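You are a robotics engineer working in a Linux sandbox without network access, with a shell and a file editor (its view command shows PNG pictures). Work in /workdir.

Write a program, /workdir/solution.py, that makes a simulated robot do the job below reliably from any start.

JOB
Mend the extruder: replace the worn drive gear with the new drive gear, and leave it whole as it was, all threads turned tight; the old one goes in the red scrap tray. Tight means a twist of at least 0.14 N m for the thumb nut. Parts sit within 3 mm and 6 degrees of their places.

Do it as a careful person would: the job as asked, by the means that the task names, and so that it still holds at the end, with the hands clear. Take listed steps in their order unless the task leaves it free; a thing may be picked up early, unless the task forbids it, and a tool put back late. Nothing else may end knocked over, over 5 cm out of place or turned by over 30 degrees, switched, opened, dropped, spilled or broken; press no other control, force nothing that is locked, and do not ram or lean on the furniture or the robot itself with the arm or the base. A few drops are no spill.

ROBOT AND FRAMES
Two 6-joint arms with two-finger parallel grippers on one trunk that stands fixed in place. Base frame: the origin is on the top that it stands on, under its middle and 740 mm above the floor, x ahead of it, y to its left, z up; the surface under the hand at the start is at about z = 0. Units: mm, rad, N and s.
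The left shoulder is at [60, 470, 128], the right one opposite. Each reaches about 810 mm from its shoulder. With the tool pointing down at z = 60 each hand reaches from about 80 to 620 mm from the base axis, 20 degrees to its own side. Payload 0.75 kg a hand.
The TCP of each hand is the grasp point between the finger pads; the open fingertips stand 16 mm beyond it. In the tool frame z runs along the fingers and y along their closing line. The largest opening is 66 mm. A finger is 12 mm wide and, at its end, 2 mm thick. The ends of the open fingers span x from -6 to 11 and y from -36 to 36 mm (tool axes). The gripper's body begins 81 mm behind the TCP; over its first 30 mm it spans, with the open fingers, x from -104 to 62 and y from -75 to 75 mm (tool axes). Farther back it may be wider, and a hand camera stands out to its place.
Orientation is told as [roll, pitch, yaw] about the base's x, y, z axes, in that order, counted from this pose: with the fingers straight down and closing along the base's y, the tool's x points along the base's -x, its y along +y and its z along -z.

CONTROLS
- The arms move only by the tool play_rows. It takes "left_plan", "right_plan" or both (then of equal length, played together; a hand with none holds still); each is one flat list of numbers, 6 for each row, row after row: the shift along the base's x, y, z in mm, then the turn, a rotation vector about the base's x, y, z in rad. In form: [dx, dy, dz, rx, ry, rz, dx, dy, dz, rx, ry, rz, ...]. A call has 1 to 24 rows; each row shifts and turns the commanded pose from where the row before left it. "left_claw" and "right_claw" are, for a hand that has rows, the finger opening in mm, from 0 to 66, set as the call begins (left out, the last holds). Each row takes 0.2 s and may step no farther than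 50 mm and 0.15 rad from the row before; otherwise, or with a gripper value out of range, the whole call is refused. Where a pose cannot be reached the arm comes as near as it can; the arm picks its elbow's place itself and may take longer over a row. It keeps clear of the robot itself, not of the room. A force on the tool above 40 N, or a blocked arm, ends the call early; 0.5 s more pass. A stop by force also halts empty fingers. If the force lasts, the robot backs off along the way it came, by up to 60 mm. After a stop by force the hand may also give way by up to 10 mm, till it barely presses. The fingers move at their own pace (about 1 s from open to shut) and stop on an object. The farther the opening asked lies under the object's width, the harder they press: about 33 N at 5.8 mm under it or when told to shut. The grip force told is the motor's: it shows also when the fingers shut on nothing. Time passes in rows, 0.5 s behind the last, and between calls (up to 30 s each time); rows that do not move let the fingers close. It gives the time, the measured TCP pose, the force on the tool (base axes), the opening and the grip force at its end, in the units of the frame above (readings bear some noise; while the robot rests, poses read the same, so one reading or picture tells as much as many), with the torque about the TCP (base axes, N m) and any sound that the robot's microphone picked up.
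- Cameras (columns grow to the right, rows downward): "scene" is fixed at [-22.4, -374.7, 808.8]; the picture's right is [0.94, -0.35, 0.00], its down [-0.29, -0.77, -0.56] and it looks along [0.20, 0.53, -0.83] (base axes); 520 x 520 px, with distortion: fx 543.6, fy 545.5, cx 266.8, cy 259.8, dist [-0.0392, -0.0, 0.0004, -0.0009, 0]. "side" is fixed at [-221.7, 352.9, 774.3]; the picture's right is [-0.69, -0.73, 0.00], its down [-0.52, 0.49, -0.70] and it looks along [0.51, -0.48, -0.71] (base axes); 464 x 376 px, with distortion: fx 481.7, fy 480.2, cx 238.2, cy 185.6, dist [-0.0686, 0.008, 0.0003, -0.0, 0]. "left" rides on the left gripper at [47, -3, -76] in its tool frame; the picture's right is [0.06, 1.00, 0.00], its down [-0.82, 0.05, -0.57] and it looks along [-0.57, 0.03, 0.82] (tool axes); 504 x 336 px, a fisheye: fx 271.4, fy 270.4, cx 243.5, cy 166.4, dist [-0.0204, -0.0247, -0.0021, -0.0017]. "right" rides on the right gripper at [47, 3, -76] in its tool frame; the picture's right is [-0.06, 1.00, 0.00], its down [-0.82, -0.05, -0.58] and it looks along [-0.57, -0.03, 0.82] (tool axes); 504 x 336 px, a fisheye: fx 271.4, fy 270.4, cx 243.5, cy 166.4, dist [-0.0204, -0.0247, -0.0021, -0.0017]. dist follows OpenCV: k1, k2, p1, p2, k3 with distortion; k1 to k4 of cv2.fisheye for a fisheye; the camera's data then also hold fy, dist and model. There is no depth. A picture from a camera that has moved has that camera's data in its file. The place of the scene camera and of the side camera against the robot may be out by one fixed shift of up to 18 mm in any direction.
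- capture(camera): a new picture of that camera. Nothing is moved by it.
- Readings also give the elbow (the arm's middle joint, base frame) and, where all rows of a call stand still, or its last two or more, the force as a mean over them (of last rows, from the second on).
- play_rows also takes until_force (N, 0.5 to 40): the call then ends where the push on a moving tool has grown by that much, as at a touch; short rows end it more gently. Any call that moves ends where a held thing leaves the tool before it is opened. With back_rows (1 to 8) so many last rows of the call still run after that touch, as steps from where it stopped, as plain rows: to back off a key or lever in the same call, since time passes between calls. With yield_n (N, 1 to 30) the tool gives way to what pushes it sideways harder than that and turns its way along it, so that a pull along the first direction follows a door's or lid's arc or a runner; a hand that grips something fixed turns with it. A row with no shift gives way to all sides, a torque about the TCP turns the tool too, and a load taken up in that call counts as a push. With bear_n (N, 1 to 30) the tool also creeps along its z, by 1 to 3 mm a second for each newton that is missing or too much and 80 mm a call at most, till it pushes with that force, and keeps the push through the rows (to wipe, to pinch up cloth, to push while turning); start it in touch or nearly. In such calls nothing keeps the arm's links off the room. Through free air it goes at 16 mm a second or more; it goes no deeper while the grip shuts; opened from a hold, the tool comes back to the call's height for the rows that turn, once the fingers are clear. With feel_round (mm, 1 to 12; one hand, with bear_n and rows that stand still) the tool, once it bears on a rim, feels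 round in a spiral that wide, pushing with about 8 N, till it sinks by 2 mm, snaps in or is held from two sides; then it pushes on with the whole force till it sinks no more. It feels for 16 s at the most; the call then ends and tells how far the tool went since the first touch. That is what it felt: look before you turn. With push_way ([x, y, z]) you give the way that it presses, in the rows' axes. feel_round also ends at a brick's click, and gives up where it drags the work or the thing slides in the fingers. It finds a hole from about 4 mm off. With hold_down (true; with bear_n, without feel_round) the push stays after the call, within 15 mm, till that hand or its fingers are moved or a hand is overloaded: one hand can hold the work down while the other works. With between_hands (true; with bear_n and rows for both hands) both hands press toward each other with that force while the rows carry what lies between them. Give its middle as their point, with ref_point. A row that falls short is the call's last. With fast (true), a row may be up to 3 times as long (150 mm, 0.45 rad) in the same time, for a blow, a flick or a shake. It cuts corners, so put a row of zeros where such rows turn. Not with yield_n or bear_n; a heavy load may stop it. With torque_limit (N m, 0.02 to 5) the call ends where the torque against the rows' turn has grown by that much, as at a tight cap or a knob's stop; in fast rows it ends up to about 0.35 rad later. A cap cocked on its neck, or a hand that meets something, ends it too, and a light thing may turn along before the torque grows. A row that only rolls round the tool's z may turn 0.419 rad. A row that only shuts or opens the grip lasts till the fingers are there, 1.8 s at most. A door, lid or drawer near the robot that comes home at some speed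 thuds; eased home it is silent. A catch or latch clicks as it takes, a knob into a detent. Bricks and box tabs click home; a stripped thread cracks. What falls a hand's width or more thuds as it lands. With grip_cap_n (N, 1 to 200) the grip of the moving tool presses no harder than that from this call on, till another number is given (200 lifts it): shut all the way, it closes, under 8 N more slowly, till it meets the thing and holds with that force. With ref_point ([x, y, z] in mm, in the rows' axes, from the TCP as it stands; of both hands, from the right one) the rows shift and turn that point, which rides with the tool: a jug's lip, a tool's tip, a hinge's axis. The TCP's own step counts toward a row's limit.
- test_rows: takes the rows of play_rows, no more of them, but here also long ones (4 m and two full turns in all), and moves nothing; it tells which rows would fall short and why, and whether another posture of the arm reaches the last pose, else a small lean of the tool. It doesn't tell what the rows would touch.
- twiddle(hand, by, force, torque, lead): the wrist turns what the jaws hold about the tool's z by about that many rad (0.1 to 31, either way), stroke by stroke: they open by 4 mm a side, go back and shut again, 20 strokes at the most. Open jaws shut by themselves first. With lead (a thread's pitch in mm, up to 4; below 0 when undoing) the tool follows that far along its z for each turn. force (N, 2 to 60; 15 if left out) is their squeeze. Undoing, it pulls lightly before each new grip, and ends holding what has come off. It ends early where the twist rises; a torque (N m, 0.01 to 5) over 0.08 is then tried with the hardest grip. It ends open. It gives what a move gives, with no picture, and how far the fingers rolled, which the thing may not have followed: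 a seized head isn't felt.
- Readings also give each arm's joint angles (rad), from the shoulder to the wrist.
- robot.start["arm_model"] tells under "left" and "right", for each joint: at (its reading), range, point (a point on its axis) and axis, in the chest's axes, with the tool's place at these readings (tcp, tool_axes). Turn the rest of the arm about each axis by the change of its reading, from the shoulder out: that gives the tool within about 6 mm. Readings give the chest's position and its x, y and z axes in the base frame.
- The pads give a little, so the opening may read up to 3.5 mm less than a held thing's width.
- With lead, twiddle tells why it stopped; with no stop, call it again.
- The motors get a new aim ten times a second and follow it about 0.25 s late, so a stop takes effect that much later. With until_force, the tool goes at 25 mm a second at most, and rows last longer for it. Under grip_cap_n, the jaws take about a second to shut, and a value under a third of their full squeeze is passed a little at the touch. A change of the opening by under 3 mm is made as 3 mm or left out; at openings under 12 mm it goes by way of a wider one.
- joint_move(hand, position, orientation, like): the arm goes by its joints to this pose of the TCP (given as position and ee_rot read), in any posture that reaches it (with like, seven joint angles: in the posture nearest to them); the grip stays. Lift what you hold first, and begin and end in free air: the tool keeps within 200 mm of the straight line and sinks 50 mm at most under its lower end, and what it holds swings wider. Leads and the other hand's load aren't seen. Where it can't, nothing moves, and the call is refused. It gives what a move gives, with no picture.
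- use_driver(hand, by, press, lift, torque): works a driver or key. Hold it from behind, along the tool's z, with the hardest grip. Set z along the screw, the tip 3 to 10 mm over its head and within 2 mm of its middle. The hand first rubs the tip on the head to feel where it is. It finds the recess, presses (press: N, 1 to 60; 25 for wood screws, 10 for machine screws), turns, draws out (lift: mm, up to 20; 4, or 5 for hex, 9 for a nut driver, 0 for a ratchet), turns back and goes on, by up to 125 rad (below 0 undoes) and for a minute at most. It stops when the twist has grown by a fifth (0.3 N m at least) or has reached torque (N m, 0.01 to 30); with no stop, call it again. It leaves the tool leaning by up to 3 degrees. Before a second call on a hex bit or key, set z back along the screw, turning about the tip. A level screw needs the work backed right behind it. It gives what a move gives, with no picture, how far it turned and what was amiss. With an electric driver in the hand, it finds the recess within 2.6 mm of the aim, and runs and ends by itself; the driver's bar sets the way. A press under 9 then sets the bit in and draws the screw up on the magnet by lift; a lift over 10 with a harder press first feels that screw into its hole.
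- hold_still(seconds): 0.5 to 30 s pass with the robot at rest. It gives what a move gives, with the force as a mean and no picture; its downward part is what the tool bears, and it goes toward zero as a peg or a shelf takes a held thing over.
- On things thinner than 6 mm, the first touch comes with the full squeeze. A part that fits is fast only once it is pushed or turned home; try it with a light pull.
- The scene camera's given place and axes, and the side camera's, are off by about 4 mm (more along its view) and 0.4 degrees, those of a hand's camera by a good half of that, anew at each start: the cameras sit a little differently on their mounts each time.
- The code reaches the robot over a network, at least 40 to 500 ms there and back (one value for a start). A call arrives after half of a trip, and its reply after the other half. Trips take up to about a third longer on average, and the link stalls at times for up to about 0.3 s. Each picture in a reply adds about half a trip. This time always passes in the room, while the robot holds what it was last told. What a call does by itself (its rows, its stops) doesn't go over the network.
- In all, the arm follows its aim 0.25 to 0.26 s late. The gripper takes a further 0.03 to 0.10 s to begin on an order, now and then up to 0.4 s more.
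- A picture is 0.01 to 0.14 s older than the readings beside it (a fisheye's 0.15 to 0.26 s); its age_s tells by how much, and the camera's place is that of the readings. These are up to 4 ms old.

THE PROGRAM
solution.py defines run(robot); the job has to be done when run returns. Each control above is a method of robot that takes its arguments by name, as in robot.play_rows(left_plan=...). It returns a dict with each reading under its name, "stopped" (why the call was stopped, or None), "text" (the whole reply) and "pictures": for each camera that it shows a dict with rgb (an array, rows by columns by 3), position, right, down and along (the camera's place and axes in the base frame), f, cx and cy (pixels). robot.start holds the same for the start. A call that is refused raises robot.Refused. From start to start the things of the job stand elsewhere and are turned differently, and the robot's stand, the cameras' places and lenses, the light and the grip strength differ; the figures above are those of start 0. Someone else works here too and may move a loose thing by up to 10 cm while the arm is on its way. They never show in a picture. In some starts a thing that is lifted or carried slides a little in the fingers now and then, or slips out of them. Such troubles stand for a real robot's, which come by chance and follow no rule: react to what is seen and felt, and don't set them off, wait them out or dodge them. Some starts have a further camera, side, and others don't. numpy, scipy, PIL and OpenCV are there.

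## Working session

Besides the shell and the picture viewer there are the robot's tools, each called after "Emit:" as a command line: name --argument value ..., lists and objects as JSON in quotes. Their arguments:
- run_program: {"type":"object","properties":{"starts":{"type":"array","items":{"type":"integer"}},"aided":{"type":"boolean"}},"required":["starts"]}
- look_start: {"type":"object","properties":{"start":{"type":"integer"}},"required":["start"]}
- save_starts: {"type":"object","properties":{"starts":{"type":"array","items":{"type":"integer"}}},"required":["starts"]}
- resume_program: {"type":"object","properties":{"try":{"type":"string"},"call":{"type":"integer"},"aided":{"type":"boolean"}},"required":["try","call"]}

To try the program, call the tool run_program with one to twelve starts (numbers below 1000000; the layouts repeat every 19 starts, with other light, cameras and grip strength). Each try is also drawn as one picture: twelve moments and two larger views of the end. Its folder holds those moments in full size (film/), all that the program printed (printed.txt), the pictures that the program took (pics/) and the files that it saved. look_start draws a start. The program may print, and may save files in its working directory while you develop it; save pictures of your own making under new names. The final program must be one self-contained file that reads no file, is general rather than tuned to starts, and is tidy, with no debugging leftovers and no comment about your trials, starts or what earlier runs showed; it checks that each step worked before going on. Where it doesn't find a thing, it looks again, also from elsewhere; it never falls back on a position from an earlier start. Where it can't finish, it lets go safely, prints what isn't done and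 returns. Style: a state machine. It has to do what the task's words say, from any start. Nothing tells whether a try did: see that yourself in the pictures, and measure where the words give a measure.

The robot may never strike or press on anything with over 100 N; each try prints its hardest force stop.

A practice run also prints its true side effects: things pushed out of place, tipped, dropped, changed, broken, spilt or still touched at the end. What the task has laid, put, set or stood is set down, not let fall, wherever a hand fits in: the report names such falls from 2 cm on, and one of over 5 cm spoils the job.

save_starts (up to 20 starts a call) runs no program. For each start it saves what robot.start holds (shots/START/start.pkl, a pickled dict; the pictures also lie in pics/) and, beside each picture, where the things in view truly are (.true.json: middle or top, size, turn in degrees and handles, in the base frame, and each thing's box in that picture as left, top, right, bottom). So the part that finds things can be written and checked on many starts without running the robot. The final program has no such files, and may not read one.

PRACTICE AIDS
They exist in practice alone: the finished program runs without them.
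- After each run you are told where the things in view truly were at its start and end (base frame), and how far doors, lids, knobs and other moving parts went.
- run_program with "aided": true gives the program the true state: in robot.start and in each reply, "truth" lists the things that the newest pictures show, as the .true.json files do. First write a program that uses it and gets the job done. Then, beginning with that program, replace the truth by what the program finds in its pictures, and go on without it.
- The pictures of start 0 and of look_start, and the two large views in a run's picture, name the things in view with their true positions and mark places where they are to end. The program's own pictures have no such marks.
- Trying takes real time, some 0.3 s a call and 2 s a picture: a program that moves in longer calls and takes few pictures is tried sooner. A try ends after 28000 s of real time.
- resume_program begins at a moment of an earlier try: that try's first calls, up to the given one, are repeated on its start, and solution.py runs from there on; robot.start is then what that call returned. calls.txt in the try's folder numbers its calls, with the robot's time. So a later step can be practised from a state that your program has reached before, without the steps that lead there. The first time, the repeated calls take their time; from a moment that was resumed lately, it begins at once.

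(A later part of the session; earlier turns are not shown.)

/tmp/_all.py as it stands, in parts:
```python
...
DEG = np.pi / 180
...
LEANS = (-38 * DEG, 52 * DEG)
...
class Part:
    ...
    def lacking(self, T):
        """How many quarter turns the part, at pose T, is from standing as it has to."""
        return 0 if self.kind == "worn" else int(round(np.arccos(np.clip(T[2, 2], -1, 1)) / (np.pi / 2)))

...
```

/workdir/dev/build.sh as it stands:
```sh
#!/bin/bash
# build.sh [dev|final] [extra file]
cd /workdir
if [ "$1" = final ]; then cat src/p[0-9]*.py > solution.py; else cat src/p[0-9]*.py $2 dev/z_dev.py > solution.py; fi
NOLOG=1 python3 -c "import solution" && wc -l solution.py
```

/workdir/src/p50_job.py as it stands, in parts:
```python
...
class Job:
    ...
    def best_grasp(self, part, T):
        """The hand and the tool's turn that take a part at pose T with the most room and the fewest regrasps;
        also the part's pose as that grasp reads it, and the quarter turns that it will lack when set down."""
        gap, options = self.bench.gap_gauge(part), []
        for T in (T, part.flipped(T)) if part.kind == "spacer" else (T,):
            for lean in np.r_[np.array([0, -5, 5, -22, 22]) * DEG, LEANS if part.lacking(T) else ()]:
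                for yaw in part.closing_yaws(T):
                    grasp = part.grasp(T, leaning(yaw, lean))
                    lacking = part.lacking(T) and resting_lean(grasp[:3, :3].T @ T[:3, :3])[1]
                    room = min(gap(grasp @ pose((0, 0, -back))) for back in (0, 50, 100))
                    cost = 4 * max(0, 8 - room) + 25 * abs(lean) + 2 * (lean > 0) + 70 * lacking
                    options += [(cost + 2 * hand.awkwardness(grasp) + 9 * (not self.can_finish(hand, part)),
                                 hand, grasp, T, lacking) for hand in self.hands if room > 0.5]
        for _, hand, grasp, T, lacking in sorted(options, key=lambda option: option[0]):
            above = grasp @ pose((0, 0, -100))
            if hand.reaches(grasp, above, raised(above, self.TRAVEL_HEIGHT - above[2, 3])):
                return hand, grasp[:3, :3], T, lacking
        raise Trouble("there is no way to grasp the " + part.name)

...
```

```bash
cd /workdir; cat src/p30_arm.py src/p20_things.py
```

```text
# ---------------------------------------------------------------- the arms

class Trouble(Exception):
    """A step did not work out."""


class Chain:
    """The kinematics of one arm."""

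    JOINTS = [0, 1, 3, 4, 5, 6]

    def __init__(self, model, chest):
        self.zero = np.array(model["at"], float)[self.JOINTS]
        self.limits = np.array(model["range"], float)[self.JOINTS]
        self.points = place(chest, np.array(model["point"], float)[self.JOINTS])
        self.axes = unit(np.array(model["axis"], float)[self.JOINTS]) @ chest[:3, :3].T
        self.tool = chest @ pose(model["tcp"], nearest_rotation(np.array(model["tool_axes"], float).T))
        self.shoulder = self.points[1]
        self.spin = np.sign(self.axes[5] @ self.tool[:3, 2])

    def forward(self, angles):
        """The tool's pose and its Jacobian."""
        T, axes, points = np.eye(4), [], []
        turns = turn(self.axes * (angles - self.zero)[:, None])
        for axis, point, rotation in zip(self.axes, self.points, turns):
            axes.append(T[:3, :3] @ axis)
            points.append(place(T, point))
            T = T @ pose(point - rotation @ point, rotation)
        T = T @ self.tool
        return T, np.c_[np.cross(axes, T[:3, 3] - np.array(points)), axes].T

    def solve(self, T, angles):
        """The joint angles for a pose, found from those given; None if it is out of reach."""
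        angles = np.array(angles, float)
        for _ in range(60):
            now, jacobian = self.forward(angles)
            step = np.linalg.lstsq(jacobian, difference(T, now), rcond=None)[0]
            angles += step * min(1.0, 0.3 / max(np.abs(step[:5]).max(), 1e-9))
            angles[:5] = np.clip(angles[:5], self.limits[:5, 0] + 0.02, self.limits[:5, 1] - 0.02)
            if np.abs(step).max() < 1e-6:
                angles[5] = wrap(angles[5])
                return angles
        return None


class Gauge:
    """A Kalman filter for the extruder's place (x, y, yaw) and for each arm's errors:
    six joint offsets, the play in each joint, and a shift."""

    SLOTS = {"left": np.arange(3, 18), "right": np.arange(18, 33)}
    OFFSETS = np.array([1.2, 0.9, 1.2, 2.5, 2.2, 3.0]) * DEG
    PLAY = np.array([3.0, 2.0, 2.0, 3.0, 3.0, 8.0]) * 1e-3

    def __init__(self):
        self.state = np.zeros(33)
        self.spread = np.diag(np.r_[15, 15, 3 * DEG, np.tile(np.r_[self.OFFSETS, self.PLAY, 1.5, 1.5, 1.5], 2)] ** 2)

    def site(self, state=None):
        x, y, yaw = (self.state if state is None else state)[:3]
        return pose((x, y, 0), yaw_turn(yaw))

    def errors(self, side, state=None):
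        own = (self.state if state is None else state)[self.SLOTS[side]]
        return own[:6] + own[6:12], own[12:]

    def joints_moved(self, side, change):
        slots = self.SLOTS[side][6:12]
        kept = np.ones(33)
        kept[slots] = np.exp(-np.abs(change) / 0.02)
        self.state *= kept
        self.spread *= np.outer(kept, kept)
        self.spread[slots, slots] += (1 - kept[slots] ** 2) * self.PLAY ** 2

    def loosen(self, side):
        slots = self.SLOTS[side][12:]
        self.spread[slots, slots] += 0.25 ** 2

    def update(self, slopes, before, after, change):
        """Takes in a measurement that has shifted a predicted quantity and narrowed its covariance."""
        gain = self.spread @ slopes.T @ np.linalg.inv(before)
        self.state += gain @ change
        self.spread -= gain @ (before - after) @ gain.T


class Hand:
    """One arm with its gripper and camera. Poses are true ones: the readings, put right by the gauge."""

    ROLL_LIMIT = 2.75
    SAG = np.array([0, 17, 13, 0, 0, 0]) * 1e-3 / 400
    FRICTION = np.array([5, 0.5, 0, 0.5, 0.7, 4]) * 1e-3
    LOAD_FRICTION = np.array([0, 10, 11, 0, 0, 0]) * 1e-3 / 400

    def __init__(self, robot, side, gauge):
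        self.robot, self.side, self.gauge = robot, side, gauge
        self.sign = 1 if side == "left" else -1
        self.yaw = -self.sign * np.pi / 2
        self.home = down((230, self.sign * 330, 230), self.yaw)
        start = robot.start
        chest = pose(start["chest position"], nearest_rotation(np.array(start["chest axes"], float).T))
        self.chain = Chain(start["arm_model"][side], chest)
        self.angles = np.array(start[side + "_joint angles"], float)[Chain.JOINTS]
        self.note(start)
        self.bias, self.stickiness = np.zeros((2, 6))
        self.restart_from_reading()
        self.told_mount = inverse(self.read_pose) @ View(start["pictures"][side]).told
        self.mount = self.told_mount
        slopes = np.zeros((3, 33))
        slopes[:, Gauge.SLOTS[side][:6]] = self.chain.forward(self.angles)[1][:3]
        before = slopes @ gauge.spread @ slopes.T
        gauge.update(slopes, before, np.linalg.inv(np.linalg.inv(before) + np.eye(3) / 25), np.zeros(3))

    # -- readings

    def note(self, reply):
        side = self.side
        rotation = Rotation.from_euler("xyz", reply[side + "_ee_rot"]).as_matrix() @ TOOL_DOWN
        self.read_pose = pose(reply[side + "_position"], rotation)
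        self.joint_reading = [float(a) for a in reply[side + "_joint angles"]]
        self.opening, self.squeeze = reply[side + "_opening"], reply[side + "_finger_force"]
        self.force, self.moment = np.array(reply[side + "_contact_force"]), np.array(reply[side + "_moment"])
        self.stopped, self.text = reply["stopped"], reply["text"]
        self.take_angles(self.read_pose, np.array(self.joint_reading)[Chain.JOINTS])

    def take_angles(self, read_pose, near):
        angles = self.chain.solve(read_pose, near)
        angles = near if angles is None else angles
        self.gauge.joints_moved(self.side, angles - self.angles)
        self.angles = angles

    def tool(self, state=None):
        offsets, shift = self.gauge.errors(self.side, state)
        return pose(shift) @ self.chain.forward(self.angles + offsets)[0]

    def wrist(self):
        """The last joint's angle, counted about the tool's z."""
        return self.angles[5] * self.chain.spin

    def twist(self):
        """The torque against a forward roll, the wrist's own friction included."""
        return -self.moment @ self.read_pose[:3, 2]

    def angles_for(self, T):
        offsets, shift = self.gauge.errors(self.side)
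        angles = self.chain.solve(pose(-shift) @ T, self.angles)
        if angles is None:
            raise Trouble("a pose is out of the %s arm's reach" % self.side)
        angles -= offsets
        angles[5] = wrap(angles[5])
        return angles

    def reaches(self, *poses):
        try:
            postures = [self.angles_for(T) for T in poses]
        except Trouble:
            return False
        return all(abs(angles[5]) < self.ROLL_LIMIT and angles[2] > self.chain.limits[2, 0] + 0.2 for angles in postures)

    # -- motion

    def play(self, commands, opening=None, **options):
        """Sends the commanded poses as rows."""
        for first in range(0, len(commands), 24):
            rows = []
            for command in commands[first:first + 24]:
                rows += [float(v) for v in difference(command, self.command)]
                self.command = command
            arguments = dict(options, **{self.side + "_plan": rows})
            if opening is not None:
                arguments[self.side + "_claw"] = float(opening)
            self.note(self.robot.play_rows(**arguments))
            if self.stopped:
                self.restart_from_reading()
                return

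    def restart_from_reading(self):
        """After a stop the robot holds the tool about where it has got to."""
        self.aim = self.angles + self.lead(self.angles, 0)
        self.command, self.in_step = self.chain.forward(self.aim)[0], False

    def get_in_step(self):
        """Pins the robot's command, which rows only change, to a known pose. For free air only."""
        if not self.in_step:
            euler = Rotation.from_matrix(self.command[:3, :3] @ TOOL_DOWN).as_euler("xyz")
            self.note(self.robot.joint_move(hand=self.side, position=[float(v) for v in self.command[:3, 3]],
                                            orientation=[float(v) for v in euler], like=self.joint_reading))
            self.in_step = True

    def lead(self, angles, way):
        """How far each joint's aim has to lie ahead of it, against weight and friction."""
        lever = self.chain.forward(angles)[1][2]
        friction = np.maximum(self.FRICTION + self.LOAD_FRICTION * np.abs(lever) + self.stickiness, 0)
        return self.SAG * lever + self.bias + way * friction

    def stretch(self, first, last, pace):
        """Commanded poses along a straight, eased line between two sets of joint angles."""
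        roll = (last[5] - first[5]) * self.chain.spin
        start = self.chain.forward(first)[0]
        way = difference(self.chain.forward(np.r_[last[:5], first[5]])[0], start)
        rows = max(np.linalg.norm(way[:3]) / pace, (np.linalg.norm(way[3:]) + abs(roll)) / 0.14, 0.1)
        count = int(np.ceil(1.57 * rows))
        shares = (1 - np.cos(np.pi * np.arange(1, count + 1) / count)) / 2
        return [moved(start, way * s) @ pose(rotation=yaw_turn(roll * s)) for s in shares]

    def move(self, *targets, pace=40, free=True, opening=None):
        """Goes through the targets in straight lines. A free move is one that is to touch nothing;
        what it misses by is learnt from."""
        commands, angles, aim = [], self.angles, self.aim
        for target in targets:
            goal = self.angles_for(target)
            way = np.sign(goal - angles) * (np.abs(goal - angles) > 1e-3)
            taut = angles + self.lead(angles, 0.8 * way)
            if np.any((taut - aim) * way > 6e-3) and np.abs(goal - angles).max() > 0.01:
                commands += self.stretch(aim, taut, 40)
                aim = taut
            commands += self.stretch(aim, goal + self.lead(goal, way), pace)
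            angles, aim = goal, goal + self.lead(goal, way)
        self.aim = aim
        self.play(commands, opening)
        if self.stopped:
            raise Trouble("the %s arm was stopped: %s" % (self.side, self.stopped))
        if free:
            miss = np.clip(angles - self.angles, -0.012, 0.012)
            self.bias += np.array([0.6, 0.6, 0.6, 0.8, 0.8, 0.7]) * miss
            self.stickiness += np.array([0.1, 0.12, 0.12, 0.02, 0.02, 0.05]) * miss * way

    def awkwardness(self, T):
        """How far, in rad, a pose is turned from the hand's usual yaw."""
        return abs(wrap(np.arctan2(-T[0, 1], T[1, 1]) - self.yaw))

    def miss(self, target):
        return difference(target, self.tool())

    def settle(self, target, across=0.7, along=1.2, tries=5):
        """Repeats small moves until the readings agree with the target."""
        for _ in range(tries):
            miss = self.miss(target)
            if np.hypot(*miss[:2]) < across and abs(miss[2]) < along and np.linalg.norm(miss[3:]) < 0.8 * DEG:
                return
            self.move(target, pace=4)
            if np.linalg.norm(self.miss(target)[:3]) > 9:
                raise Trouble("something holds the %s arm back" % self.side)

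    def feel(self, target, step, slack, line=UP):
        """Goes to the target along the line in short steps; False as soon as something holds the tool back.
        Friction alone leaves it behind too, so it takes `slack` millimetres together with a force, or more without."""
        length = self.miss(target)[:3] @ line
        ahead = np.sign(length) * line
        for rest in np.linspace(length, 0, int(np.ceil(abs(length) / step)) + 1)[1:]:
            stage = pose(-rest * line) @ target
            self.move(stage, pace=4, free=False)
            if self.miss(stage)[:3] @ ahead > slack + 3 * (self.force @ ahead > -4):
                return False
        return True

    def seek_hole(self):
        """Bears down lightly and feels round until what the fingers hold sinks."""
        below = self.chain.forward(self.angles_for(raised(self.tool(), -10)))[0]
        way = unit(below[:3, 3] - self.read_pose[:3, 3])
        self.play([self.command] * 2, bear_n=4, feel_round=3, push_way=[float(v) for v in way])
        self.restart_from_reading()

    def relax(self):
        """Takes the push off whatever the tool touches."""
        first, self.aim = self.aim, self.angles + self.lead(self.angles, 0)
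        self.play(self.stretch(first, self.aim, 20))

    def lift(self, height):
        self.move(raised(self.tool(), height), pace=6, free=False)

    def roll(self, angle, pace=0.4, **options):
        """Turns the last joint alone."""
        count, start = max(1, int(np.ceil(abs(angle) / pace))), self.command
        self.aim = self.aim + np.r_[np.zeros(5), angle * self.chain.spin]
        self.play([start @ pose(rotation=yaw_turn(angle * (i + 1) / count)) for i in range(count)], **options)

    def grip(self, opening):
        self.play([self.command], opening)

    # -- sight

    def look(self):
        """Takes a picture, after a pause because pictures are older than the readings beside them."""
        self.note(self.robot.hold_still(seconds=0.5))
        view = View(self.robot.capture(camera=self.side)["pictures"][self.side])
        self.take_angles(view.told @ inverse(self.told_mount), self.angles)
        for side in (1, -1):
            for corners in (BLADE, KNUCKLE):
                view.mask(place(inverse(self.mount), finger_points(filled(corners), side, self.opening)), 4)
        return view

    def camera(self, state=None):
        return self.tool(state) @ self.mount

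    def finger_covers(self):
        return [(Hull(finger_points(corners, side, self.opening)), inverse(self.mount))
                for side in (1, -1) for corners in (BLADE, KNUCKLE)]

    def find_mount(self):
        """Measures where the camera sits against the fingers."""
        told = inverse(self.told_mount)
        fit = refine(self.look(), FingerOutline(self.opening), told, told, doubt(2, 0.2, np.eye(3)),
                     (16, 12, 8, 5, 3, 2, 2), self.told_mount[:3, 3])
        if fit.agreement > 0.5:
            self.mount = inverse(fit.seen)
        return fit.agreement > 0.5

    def sight_extruder(self, view, shape, covers, reach=8, needed=0.45):
        """Fits the extruder in a view from this hand and, if it agrees, corrects the gauge."""
        gauge, pivot = self.gauge, pose((0, 0, 50))
        gauge.loosen(self.side)

        def seen(state):
            return inverse(self.camera(state)) @ gauge.site(state) @ pivot

        expected, slopes = seen(gauge.state), np.zeros((6, 33))
        for i in np.r_[0:3, Gauge.SLOTS[self.side]]:
            slopes[:, i] = difference(seen(gauge.state + 1e-5 * np.eye(33)[i]), expected) / 1e-5
        before = slopes @ gauge.spread @ slopes.T + np.linalg.inv(doubt(0.15, 0.08, np.eye(3)))
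        fit = fit_shape(view, shape, expected @ inverse(pivot), np.linalg.inv(before), reach, covers, pivot[:3, 3])
        if fit.agreement > needed:
            after = np.linalg.inv(np.linalg.inv(before) + 0.3 * fit.information)
            gauge.update(slopes, before, after, difference(fit.seen @ pivot, expected))
        return fit.agreement if fit.agreement > needed else 0.0


# ---------------------------------------------------------------- the things of the job

STUDS = ((20.0, -20.0), (-20.0, 20.0))
STUD_TIP, SHAFT_TIP = 95.0, 48.0
LEANS = (-38 * DEG, 52 * DEG)
CORNERS = [(x, y) for x in (-20, 20) for y in (-20, 20)]

FRAME = Shape(
    boxes=[("blue", -33.75, 33.75, -39.45, 39.45, 0, 2.9), ("blue", -11.65, 11.65, -61.8, 61.8, 0, 2.9),
           ("blue", -27, 27, -34, -21, 2.9, 18), ("blue", -27, 27, 21, 34, 2.9, 18),
           ("cover", -21, 21, -21, 21, 2.9, 25.2), ("red", -26.8, 26.8, -27, 26.7, 25.2, 30.4),
           ("black", -25.6, 10.8, -25.8, -12.3, 30.4, 38.1), ("cover", 27.5, 72, -17, 1, 19, 36),
           ("cover", -52, -27.5, -11, -5, 25, 31)],
    rods=[("white", 0, y, 4.35, 2.9, 6.4) for y in (-52.2, 52.2)] + [("white", 0, -15.5, 5.85, 38.1, 46.6)]
    + [("gold", x, y, 4.06, 30.4, 52) for x, y in STUDS] + [("white", x, y, 1.7, 52, STUD_TIP - 0.5) for x, y in STUDS])

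EXTRUDER_ROOM = Shape(boxes=[("cover", -34, 34, -40, 40, 0, 19), ("cover", -12, 12, -62, 62, 0, 7),
                             ("cover", -31, 31, -31, 31, 0, 101), ("cover", -53, 74, -18, 2, 18, 37)])
STUD_ROOM = Shape(rods=[("cover", x, y, 5, 30, STUD_TIP) for x, y in STUDS])
TRAY = Shape(boxes=[("red", -50, 50, y - 3, y + 3, 0, 28) for y in (-37, 37)]
             + [("red", x - 3, x + 3, -40, 40, 0, 28) for x in (-47, 47)])
TRAY_FLOOR = 4.0
TRUNK = Shape(rods=[("cover", 0, 0, 46, 0, 100), ("cover", 0, 0, 23, 0, 900)])

SHAPES = {
    "nut": Shape(rods=[("orange", 0, 0, 10.55, 3.3, 14.1), ("orange", 0, 0, 5, 0, 3.3)],
                 marks=[("hole", 0, 0, 2.06, 14.1)]),
    "fan": Shape(boxes=[("black", -24.9, 24.9, -24.9, 24.9, 0.2, 11)],
                 marks=[("teal", 0, 0, 9.1, 11)] + [("hole", x, y, 2.56, 11) for x, y in CORNERS]),
    "spacer": Shape(rods=[("white", 0, 0, 6, 0, 11)], marks=[("hole", 0, 0, 2.34, 11)], spacing=0.8),
    "sink": Shape(boxes=[("metal", 14, 25.05, -24.9, 24.9, 0, 12), ("metal", -25.05, -14, -24.9, 24.9, 0, 12),
                         ("cover", -14, 14, -24.9, 24.9, 0, 11.9)],
                  marks=[("hole", x, y, 2.56, 12) for x, y in CORNERS]),
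    "worn": Shape(rods=[("black", 0, 0, 8, 0, 18)], spacing=0.8),
    "gear": Shape(rods=[("gold", 0, 0, 8, 0, 18)], marks=[("hole", 0, 0, 2.5, 18)], spacing=0.8),
}

BLADE = [(-1, -0.1, 15.2), (8.4, -0.1, 15.2), (9, 1.9, 14.9), (-1, 1.9, 14.9), (15.7, 17, -19.2), (-13, 17, -19.2),
         (-24.9, 6.6, -50.5), (19, 5.2, -38), (-25, 28, -50), (20, 27, -42)]
KNUCKLE = [(x, y, z) for y in (7, 28.5) for x, z in ((20, -42), (26, -45.5), (27.5, -52), (25, -60), (20, -70),
                                                     (15, -80), (-25, -80), (-25, -50))]
FINGER_EDGES = [((-0.92, -0.1, 15.12), (8.33, -0.05, 15.19), 6, 0.15, 0.85),
                ((-24.9, 6.59, -50.53), (-0.92, -0.1, 15.12), 30, 0.15, 0.97),
                ((8.99, 1.92, 14.81), (15.69, 16.97, -19.2), 16, 0.08, 0.75)]


def finger_points(points, side, opening):
    return np.array(points, float) * (1, side, 1) + (0, side * opening / 2, 0)


def filled(corners):
    """Points spread through the convex body that has these corners."""
    corners = np.array(corners, float)
    i, j = np.triu_indices(len(corners), 1)
    return np.vstack([corners] + [corners[i] + share * (corners[j] - corners[i]) for share in (0.12, 0.3, 0.5, 0.7, 0.88)])


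def gripper_points(opening):
    """Points of both fingers, and of the gripper's body, in the tool's frame."""
    fingers = np.vstack([finger_points(np.vstack([filled(BLADE), KNUCKLE]), side, opening) for side in (1, -1)])
    body = np.stack(np.meshgrid(np.linspace(-104, 62, 18), np.linspace(-75, 75, 16), (-81, -111, -150)), axis=-1)
    rim = np.ones(body.shape[:3], bool)
    rim[1:-1, 1:-1, 1:] = False
    return fingers, body[rim]


class FingerOutline:
    """The edges of both fingers as the hand's camera sees them, in the tool's frame."""

    def __init__(self, opening):
        found = []
        for side in (1, -1):
            for a, b, count, first, last in FINGER_EDGES:
                a, b = finger_points([a, b], side, opening)
                share = np.linspace(first, last, count)[:, None]
                found.append(np.c_[a + (b - a) * share, np.tile(side * unit(b - a), (count, 1))])
        self.edges = np.vstack(found)
        self.weights = np.ones(len(self.edges))
        self.before, self.after = np.full(len(self.edges), "ground"), np.full(len(self.edges), "black")
```

```bash
cd /workdir; cat src/p00_head.py src/p10_view.py; cat dev/z_dev.py
```

```text
import numpy as np
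import cv2
from scipy import ndimage
from scipy.spatial import ConvexHull
from scipy.spatial.transform import Rotation

DEG = np.pi / 180
UP = np.array([0.0, 0.0, 1.0])
TOOL_DOWN = np.diag([-1.0, 1.0, -1.0])


# ---------------------------------------------------------------- poses

def turn(vector):
    return Rotation.from_rotvec(np.asarray(vector, float)).as_matrix()


def turn_of(matrix):
    return Rotation.from_matrix(matrix).as_rotvec()


def pose(position=(0, 0, 0), rotation=None):
    T = np.eye(4)
    T[:3, 3] = position
    if rotation is not None:
        T[:3, :3] = rotation
    return T


def inverse(T):
    return pose(-T[:3, :3].T @ T[:3, 3], T[:3, :3].T)


def place(T, points):
    return np.asarray(points, float) @ T[:3, :3].T + T[:3, 3]


def nearest_rotation(matrix):
    u, _, v = np.linalg.svd(matrix)
    return u @ v


def unit(v):
    v = np.asarray(v, float)
    return v / (np.linalg.norm(v, axis=-1, keepdims=True) + 1e-12)


def yaw_turn(angle):
    return turn([0, 0, angle])


def down(position, yaw):
    """A tool pose with the fingers straight down."""
    return pose(position, yaw_turn(yaw) @ TOOL_DOWN)


def raised(T, height):
    return pose((0, 0, height)) @ T


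def wrap(angle, period=2 * np.pi):
    return (angle + period / 2) % period - period / 2


def difference(A, B):
    """The shift and the turn, in the parent's axes, that take pose B to pose A."""
    return np.r_[A[:3, 3] - B[:3, 3], turn_of(A[:3, :3] @ B[:3, :3].T)]


def moved(T, step):
    return pose(T[:3, 3] + step[:3], turn(step[3:]) @ T[:3, :3])


# ---------------------------------------------------------------- pictures

def ramp(value, low, high):
    return np.clip((value - low) / (high - low), 0, 1)


class View:
    """One picture with its lens; `told` is the camera's pose as the robot gives it."""

    def __init__(self, picture):
        self.rgb = np.asarray(picture["rgb"], np.float32)
        self.height, self.width = self.rgb.shape[:2]
        self.focal = np.array([picture["f"], picture.get("fy", picture["f"])], float)
        self.centre = np.array([picture["cx"], picture["cy"]], float)
        self.dist = np.asarray(picture.get("dist", np.zeros(5)), float)
        self.fisheye = picture.get("model") == "fisheye"
        axes = np.c_[picture["right"], picture["down"], picture["along"]]
        self.told = pose(picture["position"], nearest_rotation(axes))
        self.smooth = cv2.GaussianBlur(self.rgb, (0, 0), 0.6)
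        rows, columns = np.mgrid[:self.height, :self.width]
        self.hidden = self.fisheye & (np.hypot(columns - self.centre[0], rows - self.centre[1]) > 0.98 * self.focal[0])
        self.masked = np.zeros((self.height, self.width), np.float32)
        self.colours = self.colour_maps()

    def project(self, X):
        X = np.atleast_2d(X)
        k = self.dist
        if self.fisheye:
            r = np.hypot(X[:, 0], X[:, 1]) + 1e-12
            angle = np.minimum(np.arctan2(r, X[:, 2]), 1.3)
            a2 = angle * angle
            flat = X[:, :2] * (angle * (1 + a2 * (k[0] + a2 * (k[1] + a2 * (k[2] + a2 * k[3])))) / r)[:, None]
        else:
            x, y = (X[:, :2] / np.maximum(X[:, 2:], 1e-6)).T
            r2 = np.minimum(x * x + y * y, 1.5)
            s = 1 + r2 * (k[0] + r2 * (k[1] + r2 * k[4]))
            flat = np.c_[x * s + 2 * k[2] * x * y + k[3] * (r2 + 2 * x * x),
                         y * s + k[2] * (r2 + 2 * y * y) + 2 * k[3] * x * y]
        return flat * self.focal + self.centre

    def rays(self, pixels):
        flat = (np.atleast_2d(np.asarray(pixels, float)) - self.centre) / self.focal
        k = self.dist
        if self.fisheye:
            r = np.linalg.norm(flat, axis=1) + 1e-12
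            angle = r.copy()
            for _ in range(8):
                a2 = np.minimum(angle * angle, 1.7)
                angle = r / (1 + a2 * (k[0] + a2 * (k[1] + a2 * (k[2] + a2 * k[3]))))
            return np.c_[flat * (np.sin(angle) / r)[:, None], np.cos(angle)]
        plain = cv2.undistortPoints(flat[:, None], np.eye(3), k)[:, 0]
        return unit(np.c_[plain, np.ones(len(plain))])

    def sample(self, image, pixels):
        """Bilinear samples of an image at an (n, m, 2) array of pixels."""
        at = np.asarray(pixels, np.float32)
        return cv2.remap(image, at[..., 0], at[..., 1], cv2.INTER_LINEAR, borderMode=cv2.BORDER_REPLICATE)

    def shows(self, pixels, margin=3):
        u, v = np.round(pixels).astype(int).T
        inside = (u >= margin) & (v >= margin) & (u < self.width - margin) & (v < self.height - margin)
        return inside & ~self.hidden[np.clip(v, 0, self.height - 1), np.clip(u, 0, self.width - 1)]

    def colour_maps(self):
        """How much each pixel looks like each material, from 0 to 1."""
        log = np.log(self.smooth + 10)
        red, green, blue = log[..., 0], log[..., 1], log[..., 2]
        light = np.log(self.smooth.max(axis=2) + 10)
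        mat = (blue - red > -0.08) & (blue - red < 0.55) & (light > np.percentile(light, 35))
        self.mat = np.median(log[mat] if mat.sum() > 500 else log.reshape(-1, 3), axis=0)
        rg, bg = red - green, blue - green
        bright = light - self.mat.max()
        return {
            "blue": ramp(blue - red - (self.mat[2] - self.mat[0]), 0.2, 0.55) * ramp(bg, 0.15, 0.3),
            "red": ramp(rg, 0.3, 0.6) * ramp(bg, -0.45, -0.25),
            "orange": ramp(rg, 0.1, 0.25) * ramp(-bg, 0.15, 0.35),
            "gold": ramp(-bg, 0.15, 0.45) * ramp(-rg, -0.55, -0.35),
            "teal": ramp(-rg, 0.3, 0.55) * ramp(-bg, -0.25, -0.1),
            "black": 1.5 * ramp(-bright, -0.2, 1.2),
            "hole": -bright,
            "white": 1.2 * ramp(bright, -0.4, 0.6) * ramp(-np.abs(red - blue), -0.5, -0.3),
        }

    def mask(self, points, margin):
        """Keeps the convex outline of these points, in the camera's frame, out of top views."""
        outline = cv2.convexHull(self.project(points).astype(np.int32))
        cv2.fillConvexPoly(self.masked, outline, 1.0)
        cv2.polylines(self.masked, [outline], True, 1.0, 2 * margin + 1)

    def bare(self):
        """1 where the picture shows the plain mat, else 0."""
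        log = np.log(cv2.GaussianBlur(self.rgb, (0, 0), 1.0) + 10) - self.mat
        light = log.mean(axis=2)
        tint = np.linalg.norm(log - light[..., None], axis=2)
        edge = np.hypot(*[np.abs(cv2.Sobel(log, -1, i, 1 - i)).max(axis=2) for i in (0, 1)]) / 8
        return ((light > -0.7) & (light < 0.45) & (tint < 0.12) & (edge < 0.025)).astype(np.float32)


class TopView:
    """A picture laid flat on a level plane over the bench."""

    CELL = 2.0
    GRID = np.stack(np.meshgrid(np.arange(-80, 560, CELL), np.arange(-460, 460, CELL), indexing="ij"), axis=-1)

    def __init__(self, view, camera, height):
        points = np.dstack([self.GRID, np.full(self.GRID.shape[:2], height)]).reshape(-1, 3)
        local = place(inverse(camera), points)
        pixels = view.project(local)
        inside = (view.shows(pixels) & (unit(local)[:, 2] > 0.5)).reshape(self.GRID.shape[:2])
        self.view, self.pixels = view, pixels.reshape(self.GRID.shape)
        self.steepness = ((camera[2, 3] - height) / np.linalg.norm(local, axis=1)).reshape(inside.shape)
        self.seen = inside & (self.steepness > 0.42) & (view.sample(view.masked, self.pixels) == 0)

    def of(self, image):
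        return self.view.sample(image, self.pixels) * self.seen

    @classmethod
    def cells(cls, points):
        index = np.round((np.asarray(points)[..., :2] - cls.GRID[0, 0]) / cls.CELL).astype(int)
        return tuple(np.moveaxis(np.clip(index, 0, np.array(cls.GRID.shape[:2]) - 1), -1, 0))

    @classmethod
    def round(cls, point, radius):
        return np.linalg.norm(cls.GRID - point[:2], axis=2) < radius

    @classmethod
    def mean(cls, image, radius, inner=-1):
        """The mean over a disc, or a ring, round each cell."""
        span = np.arange(-np.ceil(radius / cls.CELL), np.ceil(radius / cls.CELL) + 1) * cls.CELL
        distance = np.hypot(*np.meshgrid(span, span))
        kernel = ((distance <= radius) & (distance > inner)).astype(np.float32)
        return cv2.filter2D(image.astype(np.float32), -1, kernel / kernel.sum())

    @classmethod
    def peaks(cls, image, least, count):
        image = cv2.GaussianBlur(image.astype(np.float32), (0, 0), 1.0)
        found = np.argwhere((image == ndimage.maximum_filter(image, 9)) & (image > least))
        return [cls.GRID[i, j] for i, j in sorted(found, key=lambda cell: -image[cell[0], cell[1]])[:count]]


# ---------------------------------------------------------------- shapes

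class Shape:
    """A rigid thing made of boxes (material, x0, x1, y0, y1, z0, z1), upright rods
    (material, x, y, radius, z0, z1) and round marks on level faces (material, x, y, radius, z).
    Solids of the material "cover" only hide what lies behind them."""

    def __init__(self, boxes=(), rods=(), marks=(), spacing=1.2):
        self.boxes, self.rods, self.marks, self.spacing = list(boxes), list(rods), list(marks), spacing
        self.materials = [solid[0] for solid in self.boxes + self.rods + self.marks]
        self.box_array = np.array([b[1:] for b in self.boxes], float).reshape(-1, 3, 2)
        self.rod_array = np.array([r[1:] for r in self.rods], float).reshape(-1, 5)
        self.fixed_edges = None

    def __add__(self, other):
        return Shape(self.boxes + other.boxes, self.rods + other.rods, self.marks + other.marks, self.spacing)

    def shifted(self, x, y, z):
        return Shape([(m, a + x, b + x, c + y, d + y, e + z, f + z) for m, a, b, c, d, e, f in self.boxes],
                     [(m, a + x, b + y, r, e + z, f + z) for m, a, b, r, e, f in self.rods],
                     [(m, a + x, b + y, r, e + z) for m, a, b, r, e in self.marks], self.spacing)

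    def line(self, a, b):
        a, b = np.asarray(a, float), np.asarray(b, float)
        count = max(1, int(np.linalg.norm(b - a) / self.spacing))
        points = a + (b - a) * ((np.arange(count) + 0.5) / count)[:, None]
        return np.c_[points, np.tile(unit(b - a), (count, 1))]

    def circle(self, x, y, radius, z):
        angle = np.linspace(0, 2 * np.pi, max(16, int(2 * np.pi * radius / self.spacing)), endpoint=False)
        c, s, one = np.cos(angle), np.sin(angle), np.ones_like(angle)
        return np.c_[x + radius * c, y + radius * s, z * one, -s, c, 0 * one]

    def edges(self, eye):
        """Points and tangents, as rows of six, along every edge and outline seen from `eye`."""
        if self.fixed_edges is None:
            found = [self.circle(*mark[1:]) for mark in self.marks]
            for box, limits in zip(self.boxes, self.box_array):
                for axis in range(3 if box[0] != "cover" else 0):
                    for i in (0, 1):
                        for j in (0, 1):
                            ends = np.zeros((2, 3))
                            ends[:, axis] = limits[axis]
                            ends[:, (axis + 1) % 3] = limits[(axis + 1) % 3, i]
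                            ends[:, (axis + 2) % 3] = limits[(axis + 2) % 3, j]
                            found.append(self.line(*ends))
            for material, x, y, radius, low, high in self.rods:
                if material != "cover":
                    found += [self.circle(x, y, radius, low), self.circle(x, y, radius, high)]
            self.fixed_edges = found
        found = list(self.fixed_edges)
        for material, x, y, radius, low, high in self.rods:
            distance = np.hypot(eye[0] - x, eye[1] - y)
            if material != "cover" and distance > radius * 1.2:
                for sign in (-1, 1):
                    angle = np.arctan2(eye[1] - y, eye[0] - x) + sign * np.arccos(radius / distance)
                    u, v = x + radius * np.cos(angle), y + radius * np.sin(angle)
                    found.append(self.line((u, v, low), (u, v, high)))
        return np.vstack(found)

    def distance(self, points):
        """How far the nearest of the points lies outside the shape; below 0 if inside."""
        gaps = [np.abs(points[:, None] - self.box_array.mean(axis=2)) - np.ptp(self.box_array, axis=2) / 2]
        for _, x, y, radius, low, high in self.rods:
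            across = np.hypot(points[:, 0] - x, points[:, 1] - y) - radius
            along = np.abs(points[:, 2] - (low + high) / 2) - (high - low) / 2
            gaps.append(np.c_[across, along, np.minimum(across, 0)][:, None])
        gaps = np.concatenate(gaps, axis=1)
        return (np.linalg.norm(np.maximum(gaps, 0), axis=2) + np.minimum(gaps.max(axis=2), 0)).min()

    def cast(self, eye, rays):
        """For each ray: the distance to the first hit, the solid (-1 for none) and its face."""
        count = len(rays)
        safe = np.where(np.abs(rays) < 1e-9, 1e-9, rays)
        reach, faces = [np.full((count, 1), 1e8)], [np.zeros((count, 1), int)]
        if self.boxes:
            t = (self.box_array[None] - eye[None, None, :, None]) / safe[:, None, :, None]
            enter, leave = np.minimum(t[..., 0], t[..., 1]), np.maximum(t[..., 0], t[..., 1]).min(axis=2)
            first = enter.max(axis=2)
            reach.append(np.where((first < leave) & (first > 0), first, 1e9))
            faces.append(enter.argmax(axis=2))
        if self.rods:
            x, y, radius, low, high = self.rod_array.T
            dx, dy = eye[0] - x, eye[1] - y
            a = safe[:, :1] ** 2 + safe[:, 1:2] ** 2
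            b = safe[:, :1] * dx + safe[:, 1:2] * dy
            root = b * b - a * (dx * dx + dy * dy - radius ** 2)
            half = np.sqrt(np.maximum(root, 0))
            t0, t1 = (low - eye[2]) / safe[:, 2:], (high - eye[2]) / safe[:, 2:]
            wall, cap = (-b - half) / a, np.minimum(t0, t1)
            first, leave = np.maximum(wall, cap), np.minimum((-b + half) / a, np.maximum(t0, t1))
            reach.append(np.where((root > 0) & (first < leave) & (first > 0), first, 1e9))
            faces.append(np.where(cap > wall, 2, 3))
        reach, faces = np.hstack(reach), np.hstack(faces)
        column, rows = reach.argmin(axis=1), np.arange(count)
        distance, face, solid = reach[rows, column], faces[rows, column], column - 1
        hit = eye + rays * distance[:, None]
        for i, (_, x, y, radius, z) in enumerate(self.marks):
            on = (np.abs(hit[:, 2] - z) < 0.05) & (np.hypot(hit[:, 0] - x, hit[:, 1] - y) < radius)
            solid[on] = len(self.boxes) + len(self.rods) + i
        return distance, solid, face


class Hull:
    """A convex body that hides what lies behind it."""

    def __init__(self, corners):
        self.planes = ConvexHull(corners).equations

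    def cast(self, eye, rays):
        slope = rays @ self.planes[:, :3].T
        t = -(self.planes[:, :3] @ eye + self.planes[:, 3]) / np.where(np.abs(slope) < 1e-9, 1e-9, slope)
        enter, leave = np.where(slope < 0, t, 0).max(axis=1), np.where(slope >= 0, t, 1e9).min(axis=1)
        return (np.where(enter < leave, enter, 1e9),)


class Outline:
    """The edges of a shape that a camera should see, with the materials on their two sides."""

    def __init__(self, view, shape, seen, covers=()):
        back = inverse(seen)
        eye = back[:3, 3]
        edges = shape.edges(eye)
        pixels, normals = pixel_normals(view, seen, edges)
        keep = view.shows(pixels) & (place(seen, edges[:, :3])[:, 2] > 10)
        edges, pixels, normals = edges[keep], pixels[keep], normals[keep]
        own = np.linalg.norm(edges[:, :3] - eye, axis=1)
        keep = shape.cast(eye, unit(edges[:, :3] - eye))[0] > own - 0.4
        edges, pixels, normals, own = edges[keep], pixels[keep], normals[keep], own[keep]
        names = np.array(shape.materials + ["ground"])
        sides, keep = [], np.ones(len(edges), bool)
        for offset in (-0.4, 0.4, -2.4, 2.4):
            rays = view.rays(pixels + offset * normals)
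            distance, solid, face = shape.cast(eye, rays @ back[:3, :3].T)
            sides.append((names[solid], face, distance))
            for cover, where in covers:
                local = inverse(where)
                wide = view.rays(pixels + 1.5 * offset * normals) @ local[:3, :3].T
                keep &= cover.cast(local[:3, 3], wide)[0] > own + 1

        def alike(a, b):
            return (a[0] == b[0]) & (a[1] == b[1])

        keep &= ~alike(sides[0], sides[1])
        for material, _, distance in sides:
            keep &= ~((material == "cover") & (distance < own + 3))
        self.edges = edges[keep]
        self.before, self.after = sides[0][0][keep], sides[1][0][keep]
        clear = (alike(sides[0], sides[2]) & alike(sides[1], sides[3]))[keep]
        self.weights = np.where(clear, 1.0, 0.3) * np.where(self.before == self.after, 0.5, 1.0)


def pixel_normals(view, seen, edges):
    pixels = view.project(place(seen, edges[:, :3]))
    along = unit(view.project(place(seen, edges[:, :3] + 0.05 * edges[:, 3:])) - pixels)
    return pixels, np.c_[-along[:, 1], along[:, 0]]


def edge_strength(view, outline, pixels, normals, offsets):
    """How well the picture shows the expected edge at each offset along each normal."""
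    at = pixels[:, None] + normals[:, None] * offsets[None, :, None]
    across, along = normals[:, None], np.c_[normals[:, 1], -normals[:, 0]][:, None]
    step = sum(view.sample(view.smooth, at + 0.7 * across + k * along)
               - view.sample(view.smooth, at - 0.7 * across + k * along) for k in (-1, 0, 1)) / 3
    size = np.linalg.norm(step, axis=2)
    level = np.linalg.norm(view.sample(view.smooth, at), axis=2)
    agreement, known = np.full_like(size, -1), np.zeros(len(pixels), bool)
    for material, colour in view.colours.items():
        sign = (outline.after == material).astype(float) - (outline.before == material)
        rows = sign != 0
        if rows.any():
            change = (view.sample(colour, at[rows] + 2 * across[rows])
                      - view.sample(colour, at[rows] - 2 * across[rows]))
            agreement[rows] = np.maximum(agreement[rows], sign[rows, None] * change)
            known |= rows
    fitting = np.where(known[:, None], 0.1 + 0.9 * ramp(agreement, -0.1, 0.4), 0.6)
    return size, fitting * size / (size + 5 + 0.04 * level)


def match_edges(view, outline, pixels, normals, radius):
    """The offset along each normal to the most likely edge, and the trust in it from 0 to 1."""
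    offsets = np.arange(-np.ceil(radius) - 1, np.ceil(radius) + 1.01, 0.5)
    size, strength = edge_strength(view, outline, pixels, normals, offsets)
    left, middle, right = size[:, :-2], size[:, 1:-1], size[:, 2:]
    score = np.where((middle >= left) & (middle > right), strength[:, 1:-1], 0)
    best = (score * np.exp(-0.5 * (offsets[1:-1] / (0.7 * radius)) ** 2)).argmax(axis=1)
    rows = np.arange(len(pixels))
    a, b, c = left[rows, best], middle[rows, best], right[rows, best]
    finer = np.clip(0.5 * (a - c) / np.minimum(a - 2 * b + c, -1e-6), -0.5, 0.5)
    return offsets[1:-1][best] + 0.5 * finer, score[rows, best]


def pose_slopes(view, seen, points, pixels, normals, pivot):
    """The change of each edge's offset with a shift of the shape and with a turn about the pivot."""
    X = place(seen, points)
    gradient = np.stack([((view.project(X + 0.01 * e) - pixels) * normals).sum(axis=1) / 0.01
                         for e in np.eye(3)], axis=1)
    return np.c_[gradient, np.cross(X - pivot, gradient)]


class Fit:
    """A shape's pose in a camera's frame, how well it is known, and the share of edges that agree."""

    def __init__(self, seen, information, agreement, count):
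        self.seen, self.information, self.agreement, self.count = seen, information, agreement, count


def doubt(shift, tilt, axes):
    """Information matrix for deviations (mm, degrees) that are given along the columns of `axes`."""
    sigma = np.r_[np.broadcast_to(shift, 3), np.broadcast_to(tilt, 3) * DEG]
    both = np.kron(np.eye(2), axes)
    return both @ np.diag(sigma ** -2.0) @ both.T


def refine(view, outline, start, expected, prior, radii, pivot=(0, 0, 0)):
    """Pulls an outline onto the picture's edges, held back by the prior round the expected pose."""
    shift = pose(pivot)
    current, expected = start @ shift, expected @ shift
    information, trust, offset = prior, np.zeros(1), np.zeros(1)
    count = len(outline.edges)
    for radius in radii if count >= 8 else ():
        seen = current @ inverse(shift)
        pixels, normals = pixel_normals(view, seen, outline.edges)
        offset, trust = match_edges(view, outline, pixels, normals, radius)
        slopes = pose_slopes(view, seen, outline.edges[:, :3], pixels, normals, current[:3, 3])
        step = np.zeros(6)
        for scale in (0.6 * radius, 0.35 * radius, 0.25 * radius):
            scale = max(scale, 0.5)
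            weight = outline.weights * trust / (1 + ((offset - slopes @ step) / scale) ** 2) ** 2 / (2 * scale) ** 2
            information = slopes.T @ (slopes * weight[:, None])
            step = np.linalg.solve(information + prior,
                                   slopes.T @ (weight * offset) + prior @ difference(expected, current))
        current, offset = moved(current, step), offset - slopes @ step
    agreement = np.average(ramp(trust, 0.1, 0.5) * (np.abs(offset) < 1.0), weights=outline.weights) if count >= 8 else 0.0
    return Fit(current @ inverse(shift), information, agreement, count)


def best_shifts(view, outline, seen, reach, count):
    """The shifts in the picture, up to `reach` pixels, at which the outline lies best on edges."""
    pixels, normals = pixel_normals(view, seen, outline.edges)
    span = np.arange(-reach, reach + 0.01, 1.0)
    grid = np.stack(np.meshgrid(span, span), axis=-1)
    total = np.zeros(grid.shape[:2])
    stride = max(1, len(pixels) // 250)
    images = dict(view.colours, any=view.smooth)
    for i in range(0, len(pixels), stride):
        at = grid + pixels[i]
        score, known = 0, False
        for sign, material in ((-1, outline.before[i]), (1, outline.after[i])):
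            if material in images and outline.before[i] != outline.after[i]:
                score = score + sign * (view.sample(images[material], at + 1.5 * normals[i])
                                        - view.sample(images[material], at - 1.5 * normals[i]))
                known = True
        size = np.linalg.norm(view.sample(view.smooth, at + normals[i]) - view.sample(view.smooth, at - normals[i]), axis=2)
        total += outline.weights[i] * (0.5 * size / (size + 20) + (np.clip(score, -0.3, 0.7) if known else 0))
    total = cv2.GaussianBlur(total, (0, 0), 1.0)
    peaks = np.argwhere(total == ndimage.maximum_filter(total, 5))
    peaks = sorted(peaks, key=lambda p: -total[p[0], p[1]])[:count]
    return [grid[r, c] for r, c in peaks]


def fit_shape(view, shape, expected, prior, reach=0, covers=(), pivot=(0, 0, 0), tries=2):
    """Finds a shape near its expected pose in the camera's frame, searching `reach` pixels round."""
    starts = [expected]
    outline = Outline(view, shape, expected, covers)
    if reach and len(outline.edges) >= 8:
        middle = place(expected, pivot)
        pixel = view.project(middle)
        starts = [pose(view.rays(pixel + shift)[0] * np.linalg.norm(middle) - middle) @ expected
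                  for shift in best_shifts(view, outline, expected, reach, tries)]
    fits = []
    for start in starts:
        rough = refine(view, Outline(view, shape, start, covers) if reach else outline,
                       start, expected, prior, (6, 5, 4, 3) if reach > 8 else (4, 3), pivot)
        fits.append(refine(view, Outline(view, shape, rough.seen, covers),
                           rough.seen, expected, prior, (3, 2, 2), pivot))
    return max(fits, key=lambda fit: fit.agreement)



# ---------------------------------------------------------------- development hooks (not in the final file)
import pickle, time, inspect, os
np.set_printoptions(suppress=True, linewidth=220, precision=2)
_LOG = open('log.txt', 'w') if os.environ.get('NOLOG') is None else open('/dev/null', 'w')
_N = {'call': 0, 'pic': 0, 'fit': 0, 't': 0}
_STOP = [1e9]
class Halt(BaseException): pass
def say(*a): print('[%d %.0f]' % (_N['call'], _N['t']), *a, file=_LOG, flush=True)
def six(d): return np.r_[d[:3], d[3:] / DEG]
class Spy:
    def __init__(s, r): s.r = r; s.start = r.start; s.Refused = r.Refused; s.truth = None
    def __getattr__(s, n):
        f = getattr(s.r, n)
        def g(**k):
            rep = f(**k); _N['call'] += 1; _N['t'] = rep.get('t', _N['t'])
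            if n == 'hold_still': pass
            if n == 'capture':
                _N['pic'] += 1; s.truth = rep.get('truth')
                for p in rep['pictures'].values(): p['id'] = _N['call']; p['truth'] = s.truth
            if rep.get('stopped'): say('STOPPED', rep['stopped'])
            for line in rep.get('text', '').split('\n'):
                if any(w in line for w in ('sound', 'heard', 'click', 'thud', 'crack', 'short', 'slid')): say('TEXT', line[:200])
            return rep
        return g
_vi = View.__init__
def _vinit(s, p):
    _vi(s, p); s.picture = p; s.saved = False
View.__init__ = _vinit
def keep(view):
    if not view.saved:
        p = dict(view.picture); p['rgb'] = cv2.imencode('.png', np.asarray(p['rgb'], np.uint8))[1]
        pickle.dump(p, open('v%04d.pkl' % p.get('id', 0), 'wb')); view.saved = True
_fs = fit_shape
def fit_shape(view, shape, expected, prior, reach=0, covers=(), pivot=(0, 0, 0), tries=2):
    fit = _fs(view, shape, expected, prior, reach, covers, pivot, tries)
    if _N.get('quiet'): return fit
    keep(view); _N['fit'] += 1
    name = ([k for k, v in SHAPES.items() if v is shape] + ['frame' if len(shape.boxes) > 6 else 'other'])[0]
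    sh = lambda s: ('S', s.boxes, s.rods, s.marks, s.spacing) if isinstance(s, Shape) else ('H', s.planes)
    pickle.dump((view.picture.get('id', 0), name, sh(shape), expected, prior, reach, [(sh(c), w) for c, w in covers], pivot, fit.seen, fit.agreement), open('fits.pkl', 'ab'))
    say('  fit', _N['fit'], name, 'ag %.2f n %d' % (fit.agreement, fit.count), 'moved', six(difference(fit.seen @ pose(pivot), expected @ pose(pivot))).round(1))
    return fit
_mv = Hand.move
def _move(s, *t, **k):
    _mv(s, *t, **k); say('  move', s.side[0], inspect.stack()[1].function, t[-1][:3, 3].round(1), 'miss', six(s.miss(t[-1])).round(1), 'F', s.force, 'op', s.opening)
Hand.move = _move
_gr = Hand.grip
def _grip(s, o):
    _gr(s, o); say('  grip', o, '->', s.opening, s.squeeze, 'F', s.force)
Hand.grip = _grip
_ro = Hand.roll
def _roll(s, a, *b, **k):
    q = s.wrist(); _ro(s, a, *b, **k); say('  roll %.2f got %.2f' % (a, s.wrist() - q), k, 'at', s.tool()[:3, 3].round(1), 'F', s.force, 'M', s.moment, 'op', s.opening)
Hand.roll = _roll
import zlib, copy
def dump(job, name):
    r = job.robot; job.robot = None
    for h in job.hands: h.robot = None
    b = job.bench; v = b.bare_votes, b.votes; b.bare_votes, b.votes = [x.astype(np.float16) for x in v]
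    open('job_%04d_%s.z' % (_N['call'], name), 'wb').write(zlib.compress(pickle.dumps(job)))
    b.bare_votes, b.votes = v; job.robot = r
    for h in job.hands: h.robot = r
class _U(pickle.Unpickler):
    def find_class(s, m, n): return globals()[n] if n in ('Job', 'Hand', 'Gauge', 'Chain', 'Part', 'Bench', 'Shape') else super().find_class(m, n)
def undump(data, robot):
    import io
    job = _U(io.BytesIO(zlib.decompress(data))).load(); job.robot = robot
    for h in job.hands: h.robot = robot
    b = job.bench; b.bare_votes, b.votes = b.bare_votes.astype(float), b.votes.astype(float)
    for p in b.parts: p.shape = SHAPES[p.kind]
    return job
def _state(name):
    f = getattr(Job, name)
    def g(s, *a):
        p = s.part
        if _N['call'] > _STOP[0]: raise Halt()
        say('STATE', name, p and (p.name, p.where))
        if name not in ('recover', 'finish', 'give_up', 'prepare', 'locate', 'survey'): dump(s, name)
        try: return f(s, *a)
        except Exception as e:
            say('TROUBLE', name, type(e).__name__, e); print('T@%d %s: %s' % (_N['call'], name, str(e)[:70])); raise
    g.__name__ = name; setattr(Job, name, g)
for _n in 'prepare locate survey search search_tray unscrew lift_off pick_up set_down scrap fit screw_on check_seat inspect recover finish give_up'.split():
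    if hasattr(Job, _n): _state(_n)
_ch = Job.check_hold
def _check(s, p, *a):
    _ch(s, p, *a); say('  hold', p.name, p.centre().round(1), 'lean %.1f' % (upright_lean(p.pose) / DEG))
Job.check_hold = _check
_is = Job.is_seated
def _seated(s, p):
    r = _is(s, p); say('  seated', p.name, r, p.offset); return r
Job.is_seated = _seated
_sh = Hand.seek_hole
def _seek(s):
    a = s.tool()[:3, 3]; _sh(s); say('  seek went', s.tool()[:3, 3] - a, 'F', s.force)
Hand.seek_hole = _seek
_fl = fit_loose
def fit_loose(view, camera, part, T, covers, reach, **k):
    _N['quiet'] = reach <= 5
    r = _fl(view, camera, part, T, covers, reach, **k); _N['quiet'] = False; return r
_sp = Bench.spot
def _spot(s, view, camera, covers, part):
    r = _sp(s, view, camera, covers, part); keep(view)
    say('  spot', part.name, 'view', view.picture.get('id'), None if r[0] is None else (place(r[0], part.middle).round(1), r[0][:3, 2].round(2)), '%.2f' % r[1]); return r
Bench.spot = _spot
_run = run
def run(robot):
    try:
        if 'RESUME' in globals():
            import base64
            _N['call'] = RESUME[0]; job = undump(base64.b64decode(RESUME[2]), Spy(robot)); job.prepare = getattr(job, RESUME[1])
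            _STOP[0] = RESUME[3]; job.run()
        else: _run(Spy(robot))
    except Halt: pass
    except Exception:
        import traceback; t = traceback.format_exc(); say(t); print('CRASH', ' | '.join(l.strip() for l in t.strip().split('\n')[-5:] if '~~' not in l and '^^' not in l)[-330:])
```

```bash
cd /workdir; python3 - <<'E'
s=open('src/p50_job.py').read()
s=s.replace("for lean in np.r_[np.array([0, -5, 5, -22, 22]) * DEG, LEANS if part.lacking(T) else ()]:","for lean in np.r_[np.array([0, -5, 5, -13, 13, -24, 24]) * DEG, LEANS]:")
open('src/p50_job.py','w').write(s)
E
dev/build.sh dev
```

```text
1954 solution.py
```

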